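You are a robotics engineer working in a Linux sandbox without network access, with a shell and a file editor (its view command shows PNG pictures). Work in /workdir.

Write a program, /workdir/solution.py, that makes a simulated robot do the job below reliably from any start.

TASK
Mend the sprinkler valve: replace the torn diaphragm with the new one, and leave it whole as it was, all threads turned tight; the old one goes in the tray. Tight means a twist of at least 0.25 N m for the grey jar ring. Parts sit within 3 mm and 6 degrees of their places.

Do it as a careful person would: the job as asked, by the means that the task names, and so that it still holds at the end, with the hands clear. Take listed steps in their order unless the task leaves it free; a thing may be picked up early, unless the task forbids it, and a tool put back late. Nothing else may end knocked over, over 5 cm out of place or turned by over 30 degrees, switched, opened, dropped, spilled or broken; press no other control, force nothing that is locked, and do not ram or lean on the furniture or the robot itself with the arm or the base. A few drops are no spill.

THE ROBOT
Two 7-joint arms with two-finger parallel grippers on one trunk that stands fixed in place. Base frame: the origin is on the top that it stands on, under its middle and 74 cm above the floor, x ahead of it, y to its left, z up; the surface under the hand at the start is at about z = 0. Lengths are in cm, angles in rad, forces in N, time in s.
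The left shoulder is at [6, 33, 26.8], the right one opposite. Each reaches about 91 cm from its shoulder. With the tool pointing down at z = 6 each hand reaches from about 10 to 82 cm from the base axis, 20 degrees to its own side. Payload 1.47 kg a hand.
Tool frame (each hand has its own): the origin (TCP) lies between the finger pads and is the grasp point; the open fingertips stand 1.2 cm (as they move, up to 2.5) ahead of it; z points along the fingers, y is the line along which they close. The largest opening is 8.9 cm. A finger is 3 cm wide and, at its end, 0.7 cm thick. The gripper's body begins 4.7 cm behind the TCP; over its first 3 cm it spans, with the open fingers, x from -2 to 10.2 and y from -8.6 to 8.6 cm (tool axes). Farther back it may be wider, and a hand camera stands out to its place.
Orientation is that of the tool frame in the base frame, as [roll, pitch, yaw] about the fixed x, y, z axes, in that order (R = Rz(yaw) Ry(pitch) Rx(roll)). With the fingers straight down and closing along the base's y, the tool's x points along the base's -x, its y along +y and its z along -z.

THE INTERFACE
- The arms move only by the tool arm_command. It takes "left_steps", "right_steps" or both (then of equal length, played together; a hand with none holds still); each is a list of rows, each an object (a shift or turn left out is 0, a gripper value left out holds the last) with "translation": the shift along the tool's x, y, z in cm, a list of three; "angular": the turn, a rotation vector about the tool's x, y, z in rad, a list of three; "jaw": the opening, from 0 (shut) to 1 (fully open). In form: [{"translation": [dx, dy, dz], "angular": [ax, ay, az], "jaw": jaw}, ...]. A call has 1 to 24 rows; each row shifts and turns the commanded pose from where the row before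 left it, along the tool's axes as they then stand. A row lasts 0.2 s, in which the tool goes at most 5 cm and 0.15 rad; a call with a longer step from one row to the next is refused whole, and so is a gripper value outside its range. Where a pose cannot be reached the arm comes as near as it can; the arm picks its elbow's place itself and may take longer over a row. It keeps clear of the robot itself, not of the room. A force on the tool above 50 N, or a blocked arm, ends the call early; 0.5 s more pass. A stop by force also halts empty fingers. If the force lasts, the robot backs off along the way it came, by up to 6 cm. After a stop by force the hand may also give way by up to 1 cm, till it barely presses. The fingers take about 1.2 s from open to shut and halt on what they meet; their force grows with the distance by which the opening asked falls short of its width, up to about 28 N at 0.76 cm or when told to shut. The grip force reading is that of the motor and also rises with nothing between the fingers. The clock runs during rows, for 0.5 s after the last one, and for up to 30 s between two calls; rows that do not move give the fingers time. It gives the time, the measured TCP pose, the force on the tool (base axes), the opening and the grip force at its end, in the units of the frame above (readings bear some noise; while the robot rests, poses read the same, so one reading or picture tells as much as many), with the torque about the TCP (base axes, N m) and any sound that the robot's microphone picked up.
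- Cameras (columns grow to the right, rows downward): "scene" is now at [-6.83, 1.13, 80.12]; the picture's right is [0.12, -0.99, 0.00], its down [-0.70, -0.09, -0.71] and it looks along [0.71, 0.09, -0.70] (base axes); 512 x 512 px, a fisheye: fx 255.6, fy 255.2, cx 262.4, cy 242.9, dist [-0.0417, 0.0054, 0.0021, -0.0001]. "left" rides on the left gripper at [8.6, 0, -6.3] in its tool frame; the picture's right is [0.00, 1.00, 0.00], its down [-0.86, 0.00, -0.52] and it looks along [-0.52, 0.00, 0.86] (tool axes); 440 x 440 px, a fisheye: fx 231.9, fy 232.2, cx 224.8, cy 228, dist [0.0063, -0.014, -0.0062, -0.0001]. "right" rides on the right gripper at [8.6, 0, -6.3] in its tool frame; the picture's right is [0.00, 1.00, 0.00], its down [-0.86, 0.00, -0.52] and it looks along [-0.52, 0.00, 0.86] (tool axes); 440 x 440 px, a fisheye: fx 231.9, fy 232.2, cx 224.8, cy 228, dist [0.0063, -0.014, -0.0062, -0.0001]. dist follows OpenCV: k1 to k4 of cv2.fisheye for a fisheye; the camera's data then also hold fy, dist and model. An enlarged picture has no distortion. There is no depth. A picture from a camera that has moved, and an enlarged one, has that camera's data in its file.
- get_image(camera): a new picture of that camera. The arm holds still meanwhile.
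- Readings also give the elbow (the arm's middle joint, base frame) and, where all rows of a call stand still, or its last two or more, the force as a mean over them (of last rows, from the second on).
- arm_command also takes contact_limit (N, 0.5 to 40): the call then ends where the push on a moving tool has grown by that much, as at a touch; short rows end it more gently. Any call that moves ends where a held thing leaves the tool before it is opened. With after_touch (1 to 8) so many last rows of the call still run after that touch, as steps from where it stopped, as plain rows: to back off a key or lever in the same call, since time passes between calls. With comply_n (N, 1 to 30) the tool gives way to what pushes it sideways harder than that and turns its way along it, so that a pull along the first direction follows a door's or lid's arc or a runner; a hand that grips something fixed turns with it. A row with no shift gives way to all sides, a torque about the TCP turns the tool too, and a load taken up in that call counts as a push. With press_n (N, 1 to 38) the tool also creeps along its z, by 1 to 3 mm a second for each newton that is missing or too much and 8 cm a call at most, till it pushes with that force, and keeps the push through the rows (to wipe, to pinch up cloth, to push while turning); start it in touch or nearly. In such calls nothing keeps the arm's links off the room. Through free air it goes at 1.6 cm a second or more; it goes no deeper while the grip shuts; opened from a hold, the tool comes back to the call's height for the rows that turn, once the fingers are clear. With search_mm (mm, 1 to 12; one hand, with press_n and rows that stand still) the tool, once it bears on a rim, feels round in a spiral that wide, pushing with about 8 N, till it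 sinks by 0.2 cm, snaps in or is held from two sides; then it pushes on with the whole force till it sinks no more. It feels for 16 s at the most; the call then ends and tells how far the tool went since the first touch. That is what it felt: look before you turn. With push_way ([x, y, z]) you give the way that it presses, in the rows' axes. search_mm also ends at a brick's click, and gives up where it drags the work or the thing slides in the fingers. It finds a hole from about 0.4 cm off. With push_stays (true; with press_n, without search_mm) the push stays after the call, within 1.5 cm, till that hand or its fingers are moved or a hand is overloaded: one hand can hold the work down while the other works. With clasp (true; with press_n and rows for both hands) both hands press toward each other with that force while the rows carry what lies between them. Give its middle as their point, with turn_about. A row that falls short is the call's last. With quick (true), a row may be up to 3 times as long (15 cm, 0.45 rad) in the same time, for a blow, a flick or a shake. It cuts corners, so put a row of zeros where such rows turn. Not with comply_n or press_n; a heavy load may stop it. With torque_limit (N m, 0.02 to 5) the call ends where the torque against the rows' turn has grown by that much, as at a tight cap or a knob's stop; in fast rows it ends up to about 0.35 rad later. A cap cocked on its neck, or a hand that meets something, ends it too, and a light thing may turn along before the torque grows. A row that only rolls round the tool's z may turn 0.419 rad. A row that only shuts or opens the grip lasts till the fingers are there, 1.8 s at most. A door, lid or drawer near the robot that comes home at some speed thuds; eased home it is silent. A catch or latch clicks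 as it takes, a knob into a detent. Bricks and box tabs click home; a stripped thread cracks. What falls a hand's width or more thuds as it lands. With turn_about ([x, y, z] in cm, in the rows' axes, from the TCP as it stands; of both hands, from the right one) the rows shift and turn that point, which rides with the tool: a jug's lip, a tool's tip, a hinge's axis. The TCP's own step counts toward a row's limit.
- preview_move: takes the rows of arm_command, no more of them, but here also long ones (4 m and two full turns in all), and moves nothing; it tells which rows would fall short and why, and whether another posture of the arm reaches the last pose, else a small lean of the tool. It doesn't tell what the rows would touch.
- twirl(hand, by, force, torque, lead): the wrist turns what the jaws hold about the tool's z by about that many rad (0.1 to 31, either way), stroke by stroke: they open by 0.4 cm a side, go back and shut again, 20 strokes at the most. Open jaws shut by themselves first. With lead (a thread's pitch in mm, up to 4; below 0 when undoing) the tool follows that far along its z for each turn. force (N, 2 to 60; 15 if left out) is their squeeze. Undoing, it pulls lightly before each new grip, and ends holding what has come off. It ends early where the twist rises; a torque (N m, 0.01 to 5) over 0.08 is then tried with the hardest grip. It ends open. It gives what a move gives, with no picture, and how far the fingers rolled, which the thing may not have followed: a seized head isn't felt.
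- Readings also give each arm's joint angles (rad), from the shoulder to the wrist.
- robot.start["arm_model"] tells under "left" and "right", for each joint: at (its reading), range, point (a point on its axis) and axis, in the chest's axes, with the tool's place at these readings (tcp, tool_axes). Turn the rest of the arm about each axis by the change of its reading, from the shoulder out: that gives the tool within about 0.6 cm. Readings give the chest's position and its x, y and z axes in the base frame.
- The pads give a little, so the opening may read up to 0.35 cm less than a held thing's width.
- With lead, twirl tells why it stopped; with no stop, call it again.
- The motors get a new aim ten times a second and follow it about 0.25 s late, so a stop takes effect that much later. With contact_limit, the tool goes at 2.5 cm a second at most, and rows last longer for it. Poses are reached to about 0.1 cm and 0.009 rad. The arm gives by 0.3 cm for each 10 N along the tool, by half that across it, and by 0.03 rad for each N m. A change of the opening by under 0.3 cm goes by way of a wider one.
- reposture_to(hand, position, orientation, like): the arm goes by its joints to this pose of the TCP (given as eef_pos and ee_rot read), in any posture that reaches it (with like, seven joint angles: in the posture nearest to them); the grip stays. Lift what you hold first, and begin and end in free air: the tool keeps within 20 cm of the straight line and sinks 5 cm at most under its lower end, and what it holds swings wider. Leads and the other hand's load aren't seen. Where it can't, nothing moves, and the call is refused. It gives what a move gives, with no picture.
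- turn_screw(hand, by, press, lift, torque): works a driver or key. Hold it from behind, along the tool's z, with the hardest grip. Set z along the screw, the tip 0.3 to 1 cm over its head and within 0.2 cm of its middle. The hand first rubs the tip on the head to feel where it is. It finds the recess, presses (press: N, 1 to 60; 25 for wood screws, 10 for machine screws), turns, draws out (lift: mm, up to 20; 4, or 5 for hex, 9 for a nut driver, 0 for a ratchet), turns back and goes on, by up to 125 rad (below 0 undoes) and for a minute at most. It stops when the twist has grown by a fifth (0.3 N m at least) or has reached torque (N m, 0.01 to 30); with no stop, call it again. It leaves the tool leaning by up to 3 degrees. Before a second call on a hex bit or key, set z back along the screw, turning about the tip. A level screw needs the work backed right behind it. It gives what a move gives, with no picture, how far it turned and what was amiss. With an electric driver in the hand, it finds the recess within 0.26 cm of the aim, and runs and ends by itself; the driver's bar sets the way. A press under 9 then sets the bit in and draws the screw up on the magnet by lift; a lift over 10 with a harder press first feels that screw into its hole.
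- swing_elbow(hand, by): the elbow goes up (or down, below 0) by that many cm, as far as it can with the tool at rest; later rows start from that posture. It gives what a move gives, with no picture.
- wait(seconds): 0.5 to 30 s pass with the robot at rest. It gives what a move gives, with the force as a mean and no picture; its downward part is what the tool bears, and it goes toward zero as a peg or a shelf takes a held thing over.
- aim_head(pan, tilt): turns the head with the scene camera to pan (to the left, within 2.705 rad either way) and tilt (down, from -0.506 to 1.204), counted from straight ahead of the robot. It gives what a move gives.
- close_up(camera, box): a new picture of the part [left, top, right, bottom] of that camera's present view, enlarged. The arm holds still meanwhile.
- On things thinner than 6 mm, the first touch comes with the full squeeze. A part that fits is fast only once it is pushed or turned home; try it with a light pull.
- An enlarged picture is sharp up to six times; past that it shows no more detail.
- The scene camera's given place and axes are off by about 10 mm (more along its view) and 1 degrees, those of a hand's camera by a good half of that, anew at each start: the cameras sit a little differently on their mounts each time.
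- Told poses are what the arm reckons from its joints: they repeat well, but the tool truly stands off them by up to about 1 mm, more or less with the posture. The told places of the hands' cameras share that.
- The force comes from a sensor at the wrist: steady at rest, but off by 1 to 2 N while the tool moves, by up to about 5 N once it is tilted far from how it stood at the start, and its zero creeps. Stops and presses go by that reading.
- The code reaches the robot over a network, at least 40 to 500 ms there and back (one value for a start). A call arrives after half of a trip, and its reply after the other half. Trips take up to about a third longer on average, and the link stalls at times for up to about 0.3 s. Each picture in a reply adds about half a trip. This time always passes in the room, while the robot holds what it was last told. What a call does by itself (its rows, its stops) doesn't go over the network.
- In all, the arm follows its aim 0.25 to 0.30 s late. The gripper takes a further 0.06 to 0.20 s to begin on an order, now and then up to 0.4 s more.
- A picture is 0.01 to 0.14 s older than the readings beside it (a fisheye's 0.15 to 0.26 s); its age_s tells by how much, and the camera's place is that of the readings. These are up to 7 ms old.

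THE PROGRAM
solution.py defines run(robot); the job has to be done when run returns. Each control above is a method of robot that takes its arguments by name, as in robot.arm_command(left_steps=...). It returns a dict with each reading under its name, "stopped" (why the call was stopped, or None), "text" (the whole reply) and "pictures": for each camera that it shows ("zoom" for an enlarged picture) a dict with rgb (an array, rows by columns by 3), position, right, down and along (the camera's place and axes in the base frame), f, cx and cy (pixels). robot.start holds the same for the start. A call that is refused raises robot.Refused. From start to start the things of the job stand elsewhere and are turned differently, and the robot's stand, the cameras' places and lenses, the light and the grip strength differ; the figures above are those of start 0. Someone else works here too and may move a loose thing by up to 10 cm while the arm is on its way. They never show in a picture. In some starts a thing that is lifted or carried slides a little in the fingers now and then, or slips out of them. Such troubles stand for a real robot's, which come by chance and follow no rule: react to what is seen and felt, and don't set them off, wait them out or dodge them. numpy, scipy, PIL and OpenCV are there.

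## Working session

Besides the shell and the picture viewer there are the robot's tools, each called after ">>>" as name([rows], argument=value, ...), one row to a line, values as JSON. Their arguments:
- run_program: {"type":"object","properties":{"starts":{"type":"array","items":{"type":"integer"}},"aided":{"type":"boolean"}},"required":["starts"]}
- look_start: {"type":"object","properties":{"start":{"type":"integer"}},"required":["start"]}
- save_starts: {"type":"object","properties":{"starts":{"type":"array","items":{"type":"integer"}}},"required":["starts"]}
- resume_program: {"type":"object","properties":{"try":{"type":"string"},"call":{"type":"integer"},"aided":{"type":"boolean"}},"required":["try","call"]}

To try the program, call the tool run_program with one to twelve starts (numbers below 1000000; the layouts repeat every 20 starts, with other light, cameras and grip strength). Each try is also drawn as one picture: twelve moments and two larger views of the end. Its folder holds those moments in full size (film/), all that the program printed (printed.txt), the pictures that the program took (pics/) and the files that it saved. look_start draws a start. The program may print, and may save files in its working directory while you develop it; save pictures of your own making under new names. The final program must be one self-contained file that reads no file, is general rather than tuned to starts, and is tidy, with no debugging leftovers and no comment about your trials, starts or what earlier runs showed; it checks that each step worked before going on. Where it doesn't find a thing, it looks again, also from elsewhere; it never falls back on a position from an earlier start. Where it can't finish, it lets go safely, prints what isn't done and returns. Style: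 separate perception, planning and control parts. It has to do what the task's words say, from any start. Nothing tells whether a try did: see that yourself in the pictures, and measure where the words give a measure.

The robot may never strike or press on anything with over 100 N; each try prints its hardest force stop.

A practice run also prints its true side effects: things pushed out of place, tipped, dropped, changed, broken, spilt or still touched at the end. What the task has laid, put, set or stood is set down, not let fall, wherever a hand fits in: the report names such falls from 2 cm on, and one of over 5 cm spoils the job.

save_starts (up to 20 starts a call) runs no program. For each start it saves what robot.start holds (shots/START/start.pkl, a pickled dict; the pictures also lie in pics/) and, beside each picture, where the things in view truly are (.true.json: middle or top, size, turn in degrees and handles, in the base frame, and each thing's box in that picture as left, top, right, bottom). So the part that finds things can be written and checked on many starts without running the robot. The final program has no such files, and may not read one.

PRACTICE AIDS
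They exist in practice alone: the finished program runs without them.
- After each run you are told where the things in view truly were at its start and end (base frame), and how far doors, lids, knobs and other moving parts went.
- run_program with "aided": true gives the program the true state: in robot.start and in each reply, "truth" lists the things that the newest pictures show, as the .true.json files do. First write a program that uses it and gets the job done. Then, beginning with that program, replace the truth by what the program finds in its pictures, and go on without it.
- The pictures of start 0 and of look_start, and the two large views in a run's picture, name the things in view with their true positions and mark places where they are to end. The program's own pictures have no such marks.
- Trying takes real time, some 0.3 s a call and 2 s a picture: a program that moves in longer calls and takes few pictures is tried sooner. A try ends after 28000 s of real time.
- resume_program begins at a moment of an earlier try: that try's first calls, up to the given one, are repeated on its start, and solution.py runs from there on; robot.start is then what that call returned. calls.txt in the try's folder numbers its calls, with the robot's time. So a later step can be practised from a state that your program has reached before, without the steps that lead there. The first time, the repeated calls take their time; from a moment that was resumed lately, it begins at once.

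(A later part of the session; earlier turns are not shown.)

View /workdir/runs/054_start616/film.png

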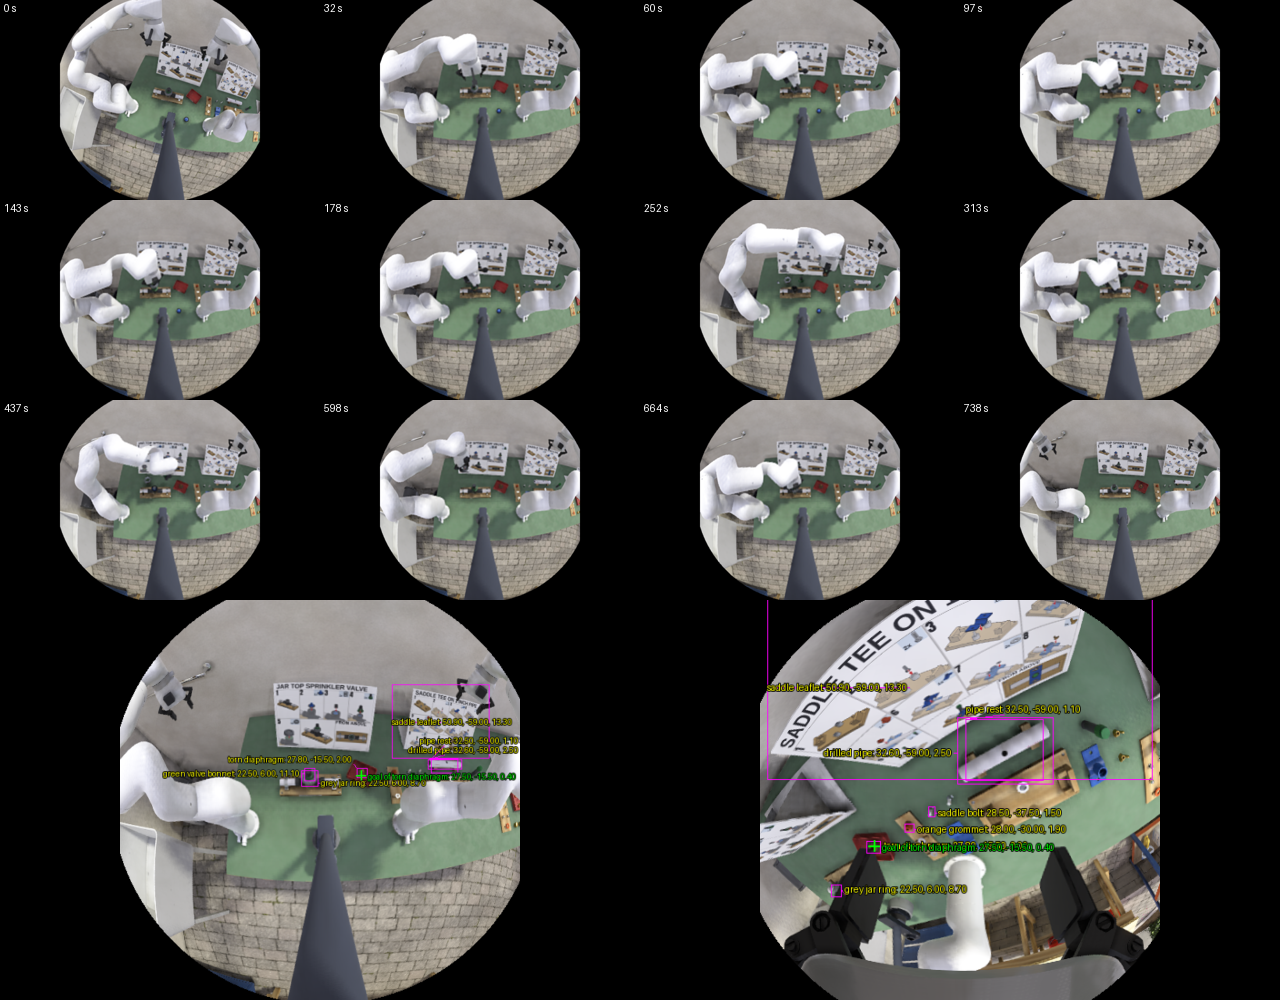

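```bash
cd /workdir; python - <<'E'
import glob,os
from PIL import Image, ImageDraw
fs=sorted(glob.glob('runs/054_start616/pics/*_zoom.png'))
print([os.path.basename(f)[:3] for f in fs])
sel=fs[2:7]+fs[-31:]
S=240;C=6;R=(len(sel)+C-1)//C
im=Image.new('RGB',(C*S,R*S))
for k,f in enumerate(sel):
    t=Image.open(f).convert('RGB').resize((S,S),Image.LANCZOS); ImageDraw.Draw(t).text((3,3),os.path.basename(f)[:3],fill=(255,255,0))
    im.paste(t,((k%C)*S,(k//C)*S))
im.save('pics/a.png')
E
```

```text
['011', '013', '020', '026', '033', '040', '045', '109', '118', '127', '135', '143', '152', '160', '168', '177', '183', '189', '197', '202', '203', '210', '214', '217', '226', '230', '238', '244', '249', '252', '260', '265', '281', '287', '291', '295', '305', '306', '311', '319', '323', '326', '337', '345', '352', '353', '358', '366', '370', '373', '384', '391', '399', '404', '407', '415', '419', '427', '433', '437', '440', '449', '453', '463', '500', '512', '517', '518']
```

View /workdir/pics/a.png

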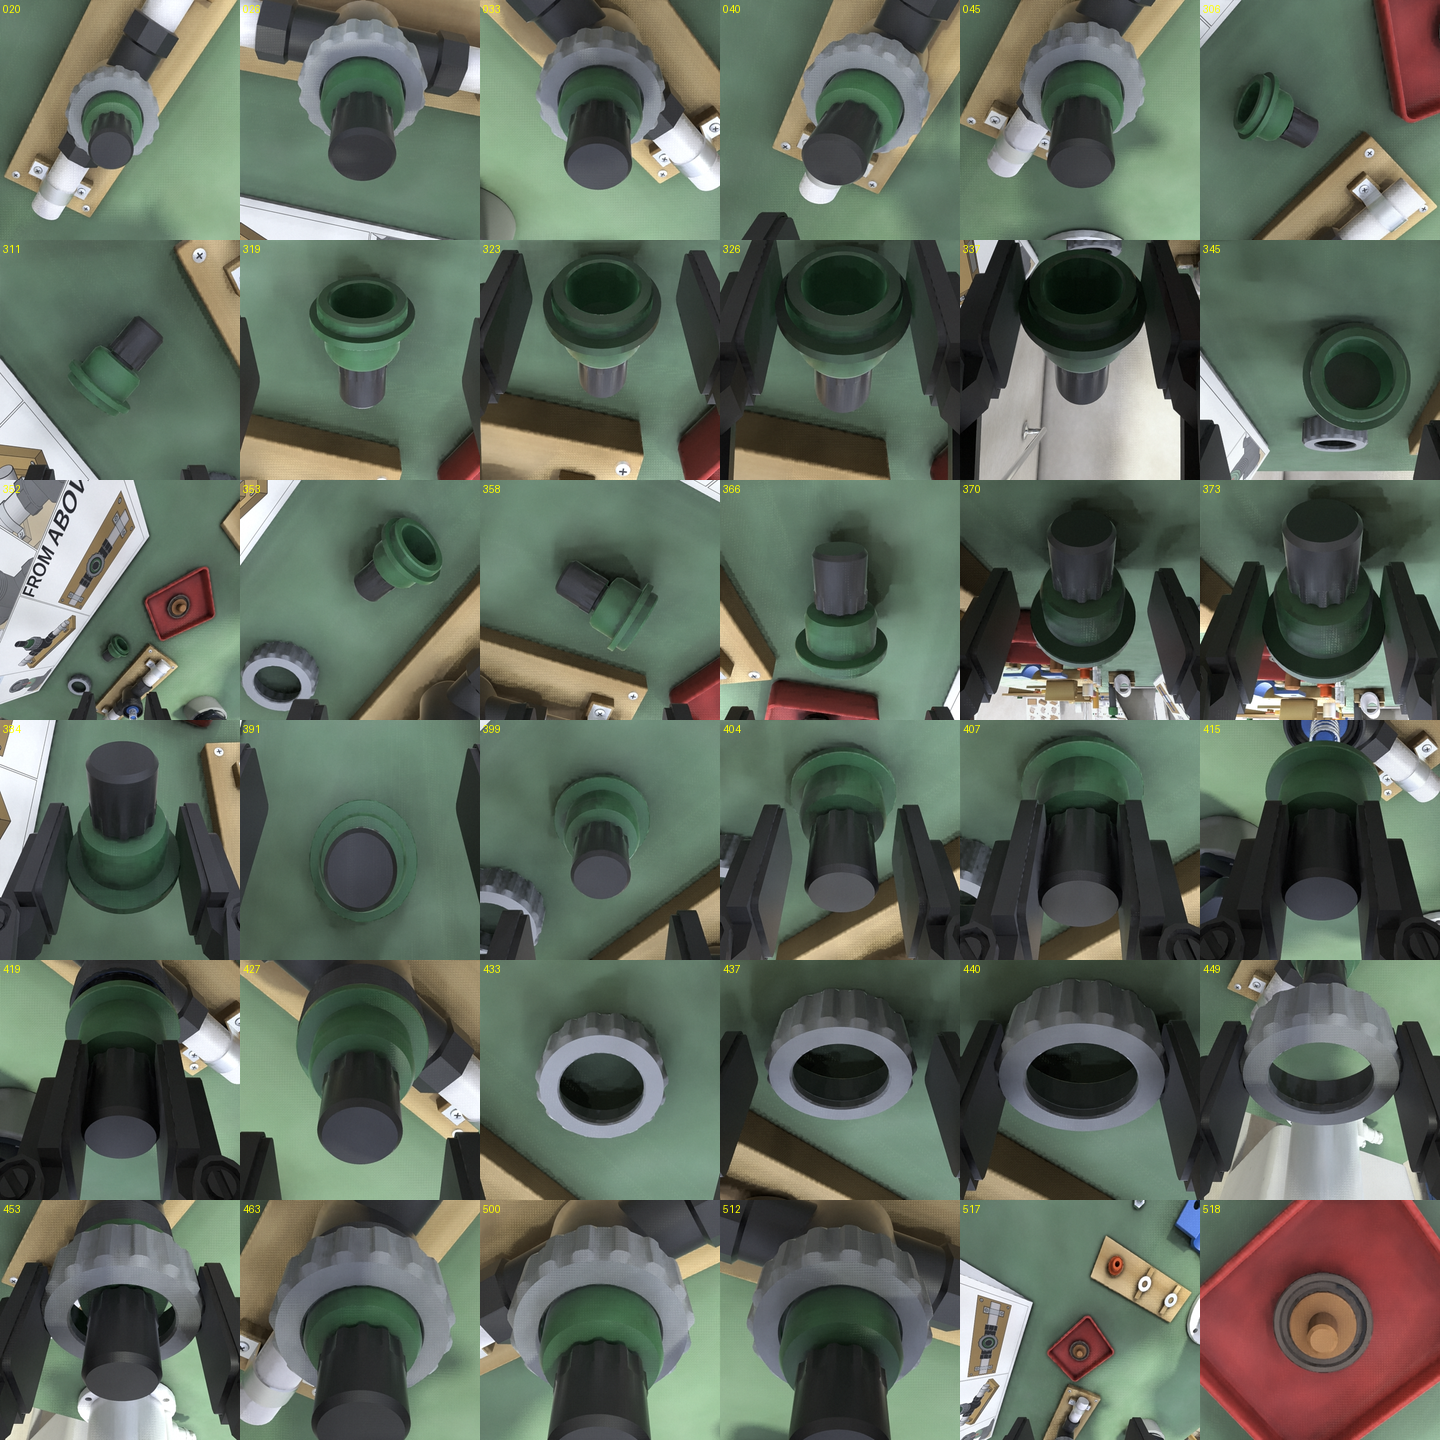

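>>> run_program(starts=[628,629,630,631,632,633,634,635], aided=false)

```text
start 628: the program ran to its end; ended at 669 s after 438 calls; force stops 0; side effects: none; picture: runs/055_start628/film.png
truly, at the start (base frame, cm): new diaphragm middle [14.8, 2.9, 1.6], turned -62.0 degrees; green valve bonnet middle [22.5, 16.0, 11.1], turned -90.0 degrees; grey jar ring middle [22.5, 16.0, 8.7], turned -90.0 degrees; scrap tray top [12.8, -9.2, 0.4], turned 160.0 degrees; valve leaflet middle [41.6, 25.3, 13.3], turned -76.0 degrees; orange grommet middle [28.0, -20.0, 1.9], turned -90.0 degrees; saddle washer middle [22.5, -20.0, 1.7], turned -90.0 degrees
truly, at the end (base frame, cm): new diaphragm middle [22.5, 16.0, 8.7], turned -13.0 degrees; green valve bonnet middle [22.5, 16.0, 11.1], turned -90.0 degrees; grey jar ring middle [22.5, 16.0, 8.7], turned -134.0 degrees; torn diaphragm middle [12.9, -9.3, 2.0], turned -144.0 degrees; scrap tray top [12.8, -9.2, 0.4], turned 160.0 degrees; saddle leaflet middle [50.9, -49.0, 13.3], turned -90.0 degrees; drilled pipe middle [32.6, -49.0, 2.5], turned -90.0 degrees; pipe rest middle [32.5, -49.0, 1.1], turned -90.0 degrees; valve leaflet middle [41.6, 25.3, 13.3], turned -76.0 degrees; saddle bolt middle [28.5, -33.0, 1.5], turned -90.0 degrees; saddle outlet middle [17.5, -68.0, 2.2], turned -90.0 degrees
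The valve is mended and the torn diaphragm is in the tray.

start 629: the program ran to its end; ended at 533 s after 372 calls; force stops 0; side effects: none; picture: runs/055_start629/film.png
truly, at the start (base frame, cm): new diaphragm middle [38.8, -7.5, 1.6], turned -168.0 degrees; green valve bonnet middle [32.5, 6.0, 11.1], turned -90.0 degrees; grey jar ring middle [32.5, 6.0, 8.7], turned -90.0 degrees; scrap tray top [21.3, -16.3, 0.4], turned 78.0 degrees; valve leaflet middle [59.1, 0.0, 13.3], turned -94.0 degrees; orange grommet middle [38.0, -30.0, 1.9], turned -90.0 degrees; saddle washer middle [32.5, -30.0, 1.7], turned -90.0 degrees; tray middle [21.3, -16.3, 1.2], turned 78.0 degrees; saddle washer middle [27.0, -30.0, 1.7], turned -90.0 degrees; washer board middle [32.5, -30.0, 0.8], turned -90.0 degrees; saddle bolt middle [38.5, -37.5, 1.5], turned -90.0 degrees
truly, at the end (base frame, cm): new diaphragm middle [32.5, 6.0, 8.7], turned -162.0 degrees; green valve bonnet middle [32.5, 6.0, 11.1], turned -91.0 degrees; grey jar ring middle [32.5, 6.0, 8.7], turned -84.0 degrees; torn diaphragm middle [21.2, -16.4, 2.0], turned -59.0 degrees; scrap tray top [21.3, -16.3, 0.4], turned 78.0 degrees; drilled pipe middle [42.6, -59.0, 2.5], turned -90.0 degrees; saddle leaflet middle [60.9, -59.0, 13.3], turned -90.0 degrees; pipe rest middle [42.5, -59.0, 1.1], turned -90.0 degrees; saddle bolt middle [38.5, -43.0, 1.5], turned -90.0 degrees; saddle bolt middle [38.5, -37.5, 1.5], turned -90.0 degrees; lower saddle half middle [27.5, -39.5, 1.0], turned -90.0 degrees; orange grommet middle [38.0, -30.0, 1.9], turned -90.0 degrees; saddle washer middle [32.5, -30.0, 1.7], turned -90.0 degrees; washer board middle [32.5, -30.0, 0.8],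 turned -90.0 degrees; saddle washer middle [27.0, -30.0, 1.7], turned -90.0 degrees; saddle outlet middle [27.5, -78.0, 2.2], turned -90.0 degrees
The valve is mended and the torn diaphragm is in the tray.

start 630: the program ran to its end; ended at 632 s after 430 calls; force stops 0; side effects: none; picture: runs/055_start630/film.png
truly, at the start (base frame, cm): new diaphragm middle [9.2, -12.5, 1.6], turned 19.0 degrees; green valve bonnet middle [27.5, 11.0, 11.1], turned -90.0 degrees; grey jar ring middle [27.5, 11.0, 8.7], turned -90.0 degrees; scrap tray top [33.0, -12.5, 0.4], turned -90.0 degrees; valve leaflet middle [48.6, 17.5, 13.3], turned -80.0 degrees; tray middle [33.0, -12.5, 1.2], turned -90.0 degrees; orange grommet middle [33.0, -25.0, 1.9], turned -90.0 degrees; saddle washer middle [27.5, -25.0, 1.7], turned -90.0 degrees; washer board middle [27.5, -25.0, 0.8], turned -90.0 degrees; saddle washer middle [22.0, -25.0, 1.7], turned -90.0 degrees; saddle bolt middle [33.5, -32.5, 1.5], turned -90.0 degrees
truly, at the end (base frame, cm): new diaphragm middle [27.5, 11.0, 8.7], turned 31.0 degrees; green valve bonnet middle [27.5, 11.0, 11.1], turned -91.0 degrees; grey jar ring middle [27.5, 11.0, 8.7], turned -178.0 degrees; torn diaphragm middle [33.2, -12.6, 2.0], turned -46.0 degrees; scrap tray top [33.0, -12.5, 0.4], turned -90.0 degrees; saddle leaflet middle [55.9, -54.0, 13.3], turned -90.0 degrees; drilled pipe middle [37.6, -54.0, 2.5], turned -90.0 degrees; pipe rest middle [37.5, -54.0, 1.1], turned -90.0 degrees; saddle bolt middle [33.5, -38.0, 1.5], turned -90.0 degrees; saddle bolt middle [33.5, -32.5, 1.5], turned -90.0 degrees; saddle outlet middle [22.5, -73.0, 2.2], turned -90.0 degrees; lower saddle half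 middle [22.5, -34.5, 1.0], turned -90.0 degrees
The valve is mended and the torn diaphragm is in the tray.

start 631: the program ran to its end; ended at 587 s after 369 calls; force stops 0; side effects: none; picture: runs/055_start631/film.png
truly, at the start (base frame, cm): new diaphragm middle [10.0, 1.4, 1.6], turned 136.0 degrees; green valve bonnet middle [22.5, 6.0, 11.1], turned -90.0 degrees; grey jar ring middle [22.5, 6.0, 8.7], turned -90.0 degrees; scrap tray top [17.6, -17.8, 0.4], turned 20.0 degrees; valve leaflet middle [49.9, -2.3, 13.3], turned -90.0 degrees; orange grommet middle [28.0, -30.0, 1.9], turned -90.0 degrees; tray middle [17.6, -17.8, 1.2], turned 20.0 degrees; saddle washer middle [22.5, -30.0, 1.7], turned -90.0 degrees; washer board middle [22.5, -30.0, 0.8], turned -90.0 degrees
truly, at the end (base frame, cm): new diaphragm middle [22.5, 6.0, 8.7], turned 73.0 degrees; green valve bonnet middle [22.5, 6.0, 11.1], turned -90.0 degrees; grey jar ring middle [22.5, 6.0, 8.7], turned -77.0 degrees; torn diaphragm middle [17.7, -18.0, 2.0], turned -109.0 degrees; scrap tray top [17.6, -17.8, 0.4], turned 20.0 degrees; saddle leaflet middle [50.9, -59.0, 13.3], turned -90.0 degrees; drilled pipe middle [32.6, -59.0, 2.5], turned -90.0 degrees; pipe rest middle [32.5, -59.0, 1.1], turned -90.0 degrees; saddle bolt middle [28.5, -43.0, 1.5], turned -90.0 degrees; saddle bolt middle [28.5, -37.5, 1.5], turned -90.0 degrees; orange grommet middle [28.0, -30.0, 1.9], turned -90.0 degrees; lower saddle half middle [17.5, -39.5, 1.0], turned -90.0 degrees
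The valve is mended and the torn diaphragm is in the tray.

start 632: the program ran to its end; ended at 642 s after 367 calls; force stops 0; side effects: none; picture: runs/055_start632/film.png
truly, at the start (base frame, cm): new diaphragm middle [23.7, -4.3, 1.6], turned -105.0 degrees; green valve bonnet middle [32.5, 16.0, 11.1], turned -90.0 degrees; grey jar ring middle [32.5, 16.0, 8.7], turned -90.0 degrees; scrap tray top [36.7, -4.0, 0.4], turned -144.0 degrees; valve leaflet middle [58.7, 2.1, 13.3], turned -91.0 degrees; tray middle [36.7, -4.0, 1.2], turned -144.0 degrees; orange grommet middle [38.0, -20.0, 1.9], turned -90.0 degrees; saddle washer middle [32.5, -20.0, 1.7], turned -90.0 degrees; saddle washer middle [27.0, -20.0, 1.7], turned -90.0 degrees; washer board middle [32.5, -20.0, 0.8], turned -90.0 degrees; saddle bolt middle [38.5, -27.5, 1.5], turned -90.0 degrees
truly, at the end (base frame, cm): new diaphragm middle [32.5, 16.0, 8.7], turned -73.0 degrees; green valve bonnet middle [32.6, 16.0, 11.1], turned -91.0 degrees; grey jar ring middle [32.5, 16.0, 8.7], turned -77.0 degrees; torn diaphragm middle [37.0, -3.9, 2.0], turned -107.0 degrees; scrap tray top [36.7, -4.0, 0.4], turned -144.0 degrees; saddle leaflet middle [60.9, -49.0, 13.3], turned -90.0 degrees; drilled pipe middle [42.6, -49.0, 2.5], turned -90.0 degrees; pipe rest middle [42.5, -49.0, 1.1], turned -90.0 degrees; saddle outlet middle [27.5, -68.0, 2.2], turned -90.0 degrees; saddle bolt middle [38.5, -33.0, 1.5], turned -90.0 degrees
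The valve is mended and the torn diaphragm is in the tray.

start 633: the program ran to its end; ended at 548 s after 358 calls; force stops 0; side effects: none; picture: runs/055_start633/film.png
truly, at the start (base frame, cm): new diaphragm middle [24.1, -4.0, 1.6], turned -27.0 degrees; green valve bonnet middle [32.5, 6.0, 11.1], turned -90.0 degrees; grey jar ring middle [32.5, 6.0, 8.7], turned -90.0 degrees; scrap tray top [38.0, -17.5, 0.4], turned -90.0 degrees; tray middle [38.0, -17.5, 1.2], turned -90.0 degrees; valve leaflet middle [59.0, -2.0, 13.3], turned -81.0 degrees; orange grommet middle [38.0, -30.0, 1.9], turned -90.0 degrees; saddle washer middle [32.5, -30.0, 1.7], turned -90.0 degrees; washer board middle [32.5, -30.0, 0.8], turned -90.0 degrees; saddle washer middle [27.0, -30.0, 1.7], turned -90.0 degrees; saddle bolt middle [38.5, -37.5, 1.5], turned -90.0 degrees; lower saddle half middle [27.5, -39.5, 1.0], turned -90.0 degrees; saddle bolt middle [38.5, -43.0, 1.5], turned -90.0 degrees
truly, at the end (base frame, cm): new diaphragm middle [32.6, 6.0, 8.7], turned -37.0 degrees; green valve bonnet middle [32.5, 6.0, 11.1], turned -91.0 degrees; grey jar ring middle [32.5, 6.0, 8.7], turned -81.0 degrees; torn diaphragm middle [38.2, -17.4, 2.0], turned -44.0 degrees; scrap tray top [38.0, -17.5, 0.4], turned -90.0 degrees; drilled pipe middle [42.6, -59.0, 2.5], turned -90.0 degrees; saddle leaflet middle [60.9, -59.0, 13.3], turned -90.0 degrees; pipe rest middle [42.5, -59.0, 1.1], turned -90.0 degrees; saddle bolt middle [38.5, -43.0, 1.5], turned -90.0 degrees; saddle bolt middle [38.5, -37.5, 1.5], turned -90.0 degrees; lower saddle half middle [27.5, -39.5, 1.0], turned -90.0 degrees; orange grommet middle [38.0, -30.0,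 1.9], turned -90.0 degrees; saddle washer middle [32.5, -30.0, 1.7], turned -90.0 degrees; washer board middle [32.5, -30.0, 0.8], turned -90.0 degrees; saddle washer middle [27.0, -30.0, 1.7], turned -90.0 degrees; saddle outlet middle [27.5, -78.0, 2.2], turned -90.0 degrees
The valve is mended and the torn diaphragm is in the tray.

start 634: the program ran to its end; ended at 618 s after 419 calls; force stops 0; side effects: none; picture: runs/055_start634/film.png
truly, at the start (base frame, cm): new diaphragm middle [20.6, 5.8, 1.6], turned 32.0 degrees; green valve bonnet middle [27.5, 11.0, 11.1], turned -90.0 degrees; grey jar ring middle [27.5, 11.0, 8.7], turned -90.0 degrees; scrap tray top [33.0, -12.5, 0.4], turned -90.0 degrees; valve leaflet middle [48.8, 18.0, 13.3], turned -95.0 degrees; tray middle [33.0, -12.5, 1.2], turned -90.0 degrees; orange grommet middle [33.0, -25.0, 1.9], turned -90.0 degrees
truly, at the end (base frame, cm): new diaphragm middle [27.5, 11.0, 8.7], turned 163.0 degrees; green valve bonnet middle [27.5, 11.0, 11.1], turned -87.0 degrees; grey jar ring middle [27.5, 11.0, 8.7], turned -78.0 degrees; torn diaphragm middle [33.3, -12.6, 2.0], turned -46.0 degrees; scrap tray top [33.0, -12.5, 0.4], turned -90.0 degrees; saddle leaflet middle [55.9, -54.0, 13.3], turned -90.0 degrees; drilled pipe middle [37.6, -54.0, 2.5], turned -90.0 degrees; pipe rest middle [37.5, -54.0, 1.1], turned -90.0 degrees; saddle bolt middle [33.5, -38.0, 1.5], turned -90.0 degrees; saddle bolt middle [33.5, -32.5, 1.5], turned -90.0 degrees; saddle outlet middle [22.5, -73.0, 2.2], turned -90.0 degrees; lower saddle half middle [22.5, -34.5, 1.0], turned -90.0 degrees
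put in the bonnet: the bonnet slipped out of the fingers
put in the bonnet: the bonnet slipped out of the fingers
The valve is mended and the torn diaphragm is in the tray.

start 635: the program ran to its end; ended at 557 s after 374 calls; force stops 0; side effects: none; picture: runs/055_start635/film.png
truly, at the start (base frame, cm): new diaphragm middle [12.7, -0.7, 1.6], turned 118.0 degrees; green valve bonnet middle [27.5, 11.0, 11.1], turned -90.0 degrees; grey jar ring middle [27.5, 11.0, 8.7], turned -90.0 degrees; scrap tray top [27.3, -7.6, 0.4], turned -164.0 degrees; valve leaflet middle [46.4, 17.6, 13.3], turned -87.0 degrees; tray middle [27.3, -7.6, 1.2], turned -164.0 degrees; orange grommet middle [33.0, -25.0, 1.9], turned -90.0 degrees; saddle washer middle [27.5, -25.0, 1.7], turned -90.0 degrees; washer board middle [27.5, -25.0, 0.8], turned -90.0 degrees
truly, at the end (base frame, cm): new diaphragm middle [27.5, 11.0, 8.7], turned 108.0 degrees; green valve bonnet middle [27.5, 11.0, 11.1], turned -91.0 degrees; grey jar ring middle [27.5, 11.0, 8.7], turned -64.0 degrees; torn diaphragm middle [27.5, -7.4, 2.0], turned -113.0 degrees; scrap tray top [27.3, -7.6, 0.4], turned -164.0 degrees; saddle leaflet middle [55.9, -54.0, 13.3], turned -90.0 degrees; drilled pipe middle [37.6, -54.0, 2.5], turned -90.0 degrees; pipe rest middle [37.5, -54.0, 1.1], turned -90.0 degrees; saddle bolt middle [33.5, -38.0, 1.5], turned -90.0 degrees; saddle bolt middle [33.5, -32.5, 1.5], turned -90.0 degrees; saddle outlet middle [22.5, -73.0, 2.2], turned -90.0 degrees
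The valve is mended and the torn diaphragm is in the tray.
```

```bash
cd /workdir; md5sum solution.py runs/055_start635/solution.py runs/054_start616/solution.py; python - <<'E'
import glob,os,numpy as np
from PIL import Image, ImageDraw
runs=sorted(glob.glob('runs/054_start*')+glob.glob('runs/055_start*'))
S=280;C=5
im=Image.new('RGB',(C*S,4*S))
for k,r in enumerate(runs):
    pick=None
    for f in sorted(glob.glob(r+'/pics/*_zoom.png')):
        a=np.asarray(Image.open(f).convert('RGB')).astype(float)+6; h=a.shape[0]
        c=a[int(.4*h):int(.75*h),int(.33*h):int(.67*h)]
        if ((c[...,2]>1.45*c[...,0])&(c[...,2]>1.15*c[...,1])).mean()>0.12: pick=f
    t=Image.open(pick).convert('RGB').resize((S,S),Image.LANCZOS); ImageDraw.Draw(t).text((3,3),r[-3:]+' '+os.path.basename(pick)[:3],fill=(255,255,0))
    im.paste(t,((k%C)*S,(k//C)*S))
    L=open(r+'/calls.txt').read().split('\n')
    print(r[-3:], 'twirls', sum('twirl' in l for l in L), 'zooms', len(glob.glob(r+'/pics/*_zoom.png')))
im.save('pics/a.png')
im=Image.new('RGB',(12*120,10*120))
for j,r in enumerate(['runs/055_start628','runs/055_start630']):
    for k,f in enumerate(sorted(glob.glob(r+'/pics/*_zoom.png'))[:60]):
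        t=Image.open(f).convert('RGB').resize((120,120),Image.LANCZOS); ImageDraw.Draw(t).text((3,3),os.path.basename(f)[:3],fill=(255,255,0))
        im.paste(t,((k%12)*120,(k//12+5*j)*120))
im.save('pics/b.png')
E
```

```text
f0d42f62e6a90dcd71c82c743b14e2a4  solution.py
f0d42f62e6a90dcd71c82c743b14e2a4  runs/055_start635/solution.py
f0d42f62e6a90dcd71c82c743b14e2a4  runs/054_start616/solution.py
616 twirls 1 zooms 68
617 twirls 1 zooms 51
618 twirls 1 zooms 49
619 twirls 1 zooms 61
620 twirls 1 zooms 49
621 twirls 1 zooms 49
622 twirls 1 zooms 49
623 twirls 1 zooms 49
624 twirls 1 zooms 49
625 twirls 1 zooms 49
626 twirls 1 zooms 54
627 twirls 1 zooms 49
628 twirls 1 zooms 58
629 twirls 1 zooms 49
630 twirls 1 zooms 66
631 twirls 1 zooms 49
632 twirls 1 zooms 49
633 twirls 1 zooms 49
634 twirls 1 zooms 61
635 twirls 1 zooms 49
```

View /workdir/pics/a.png

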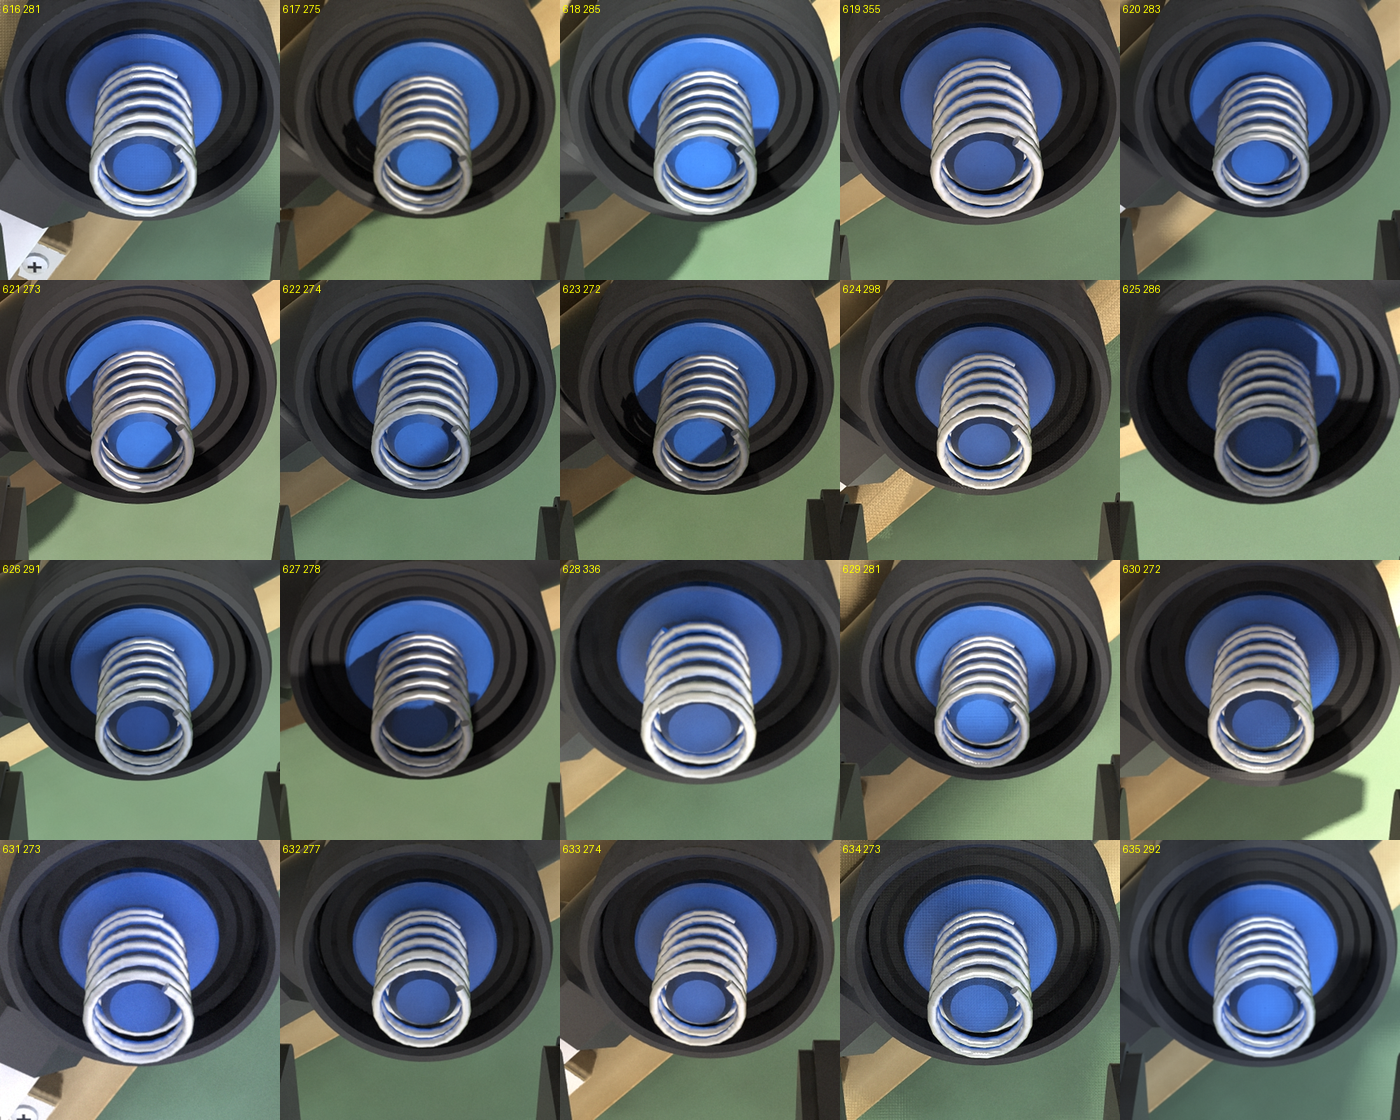

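View /workdir/pics/b.png

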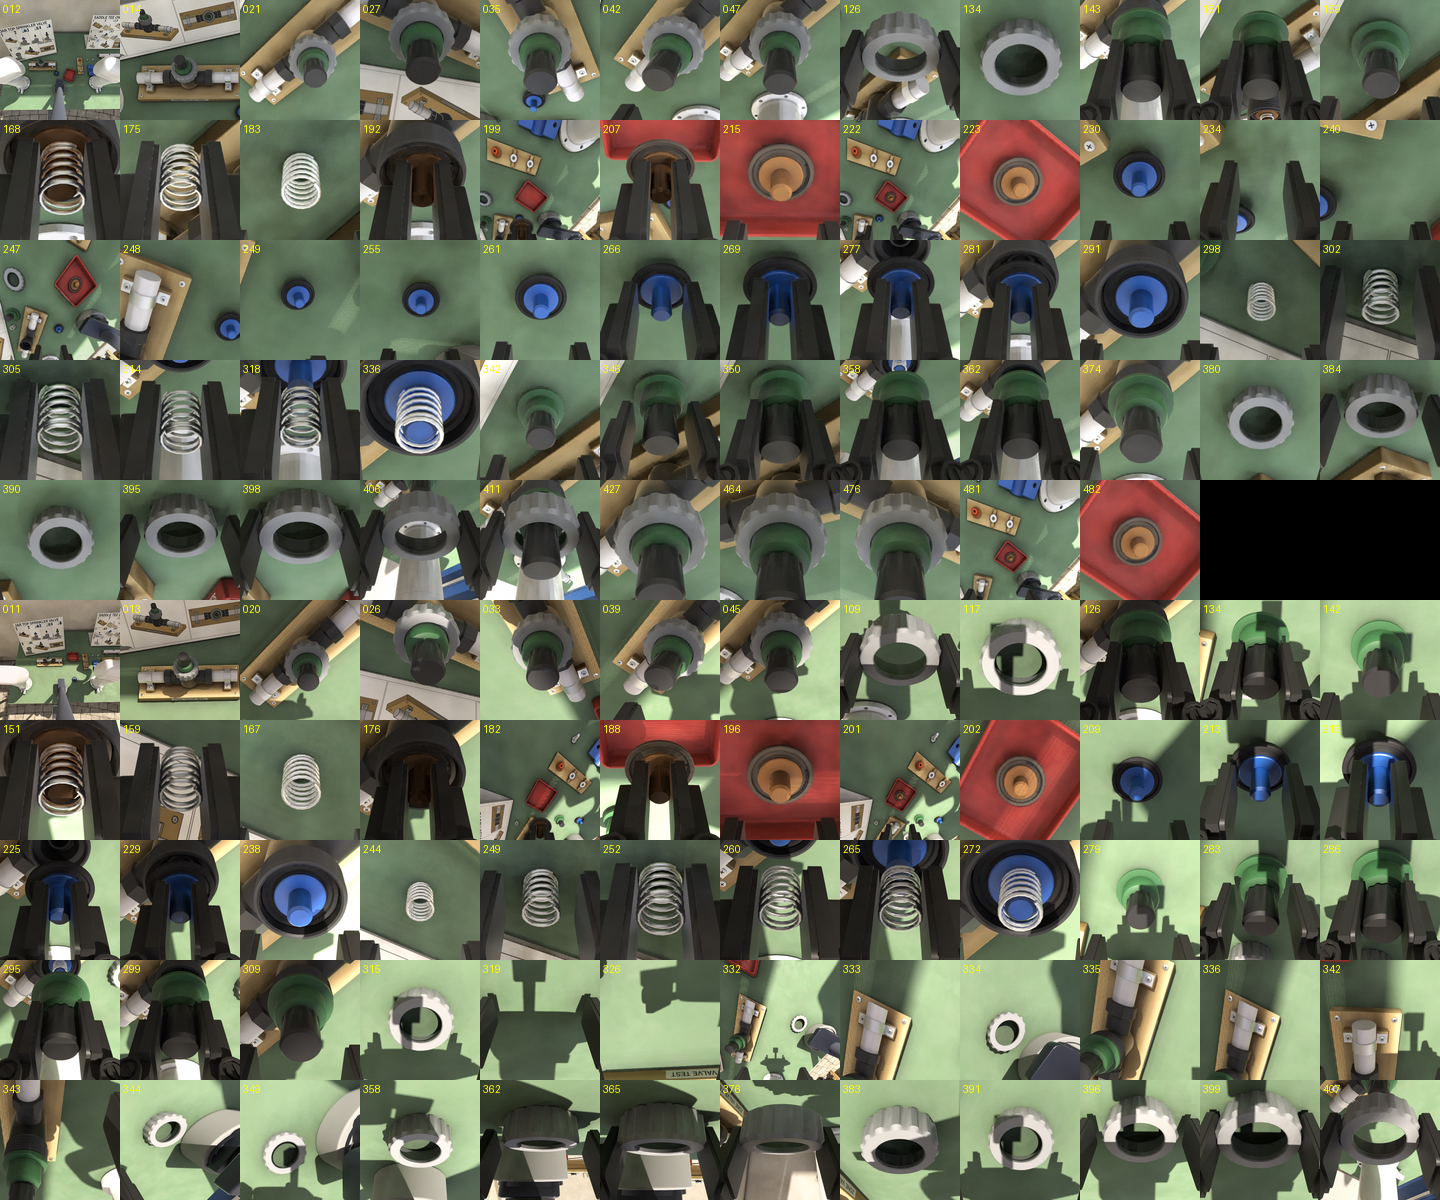

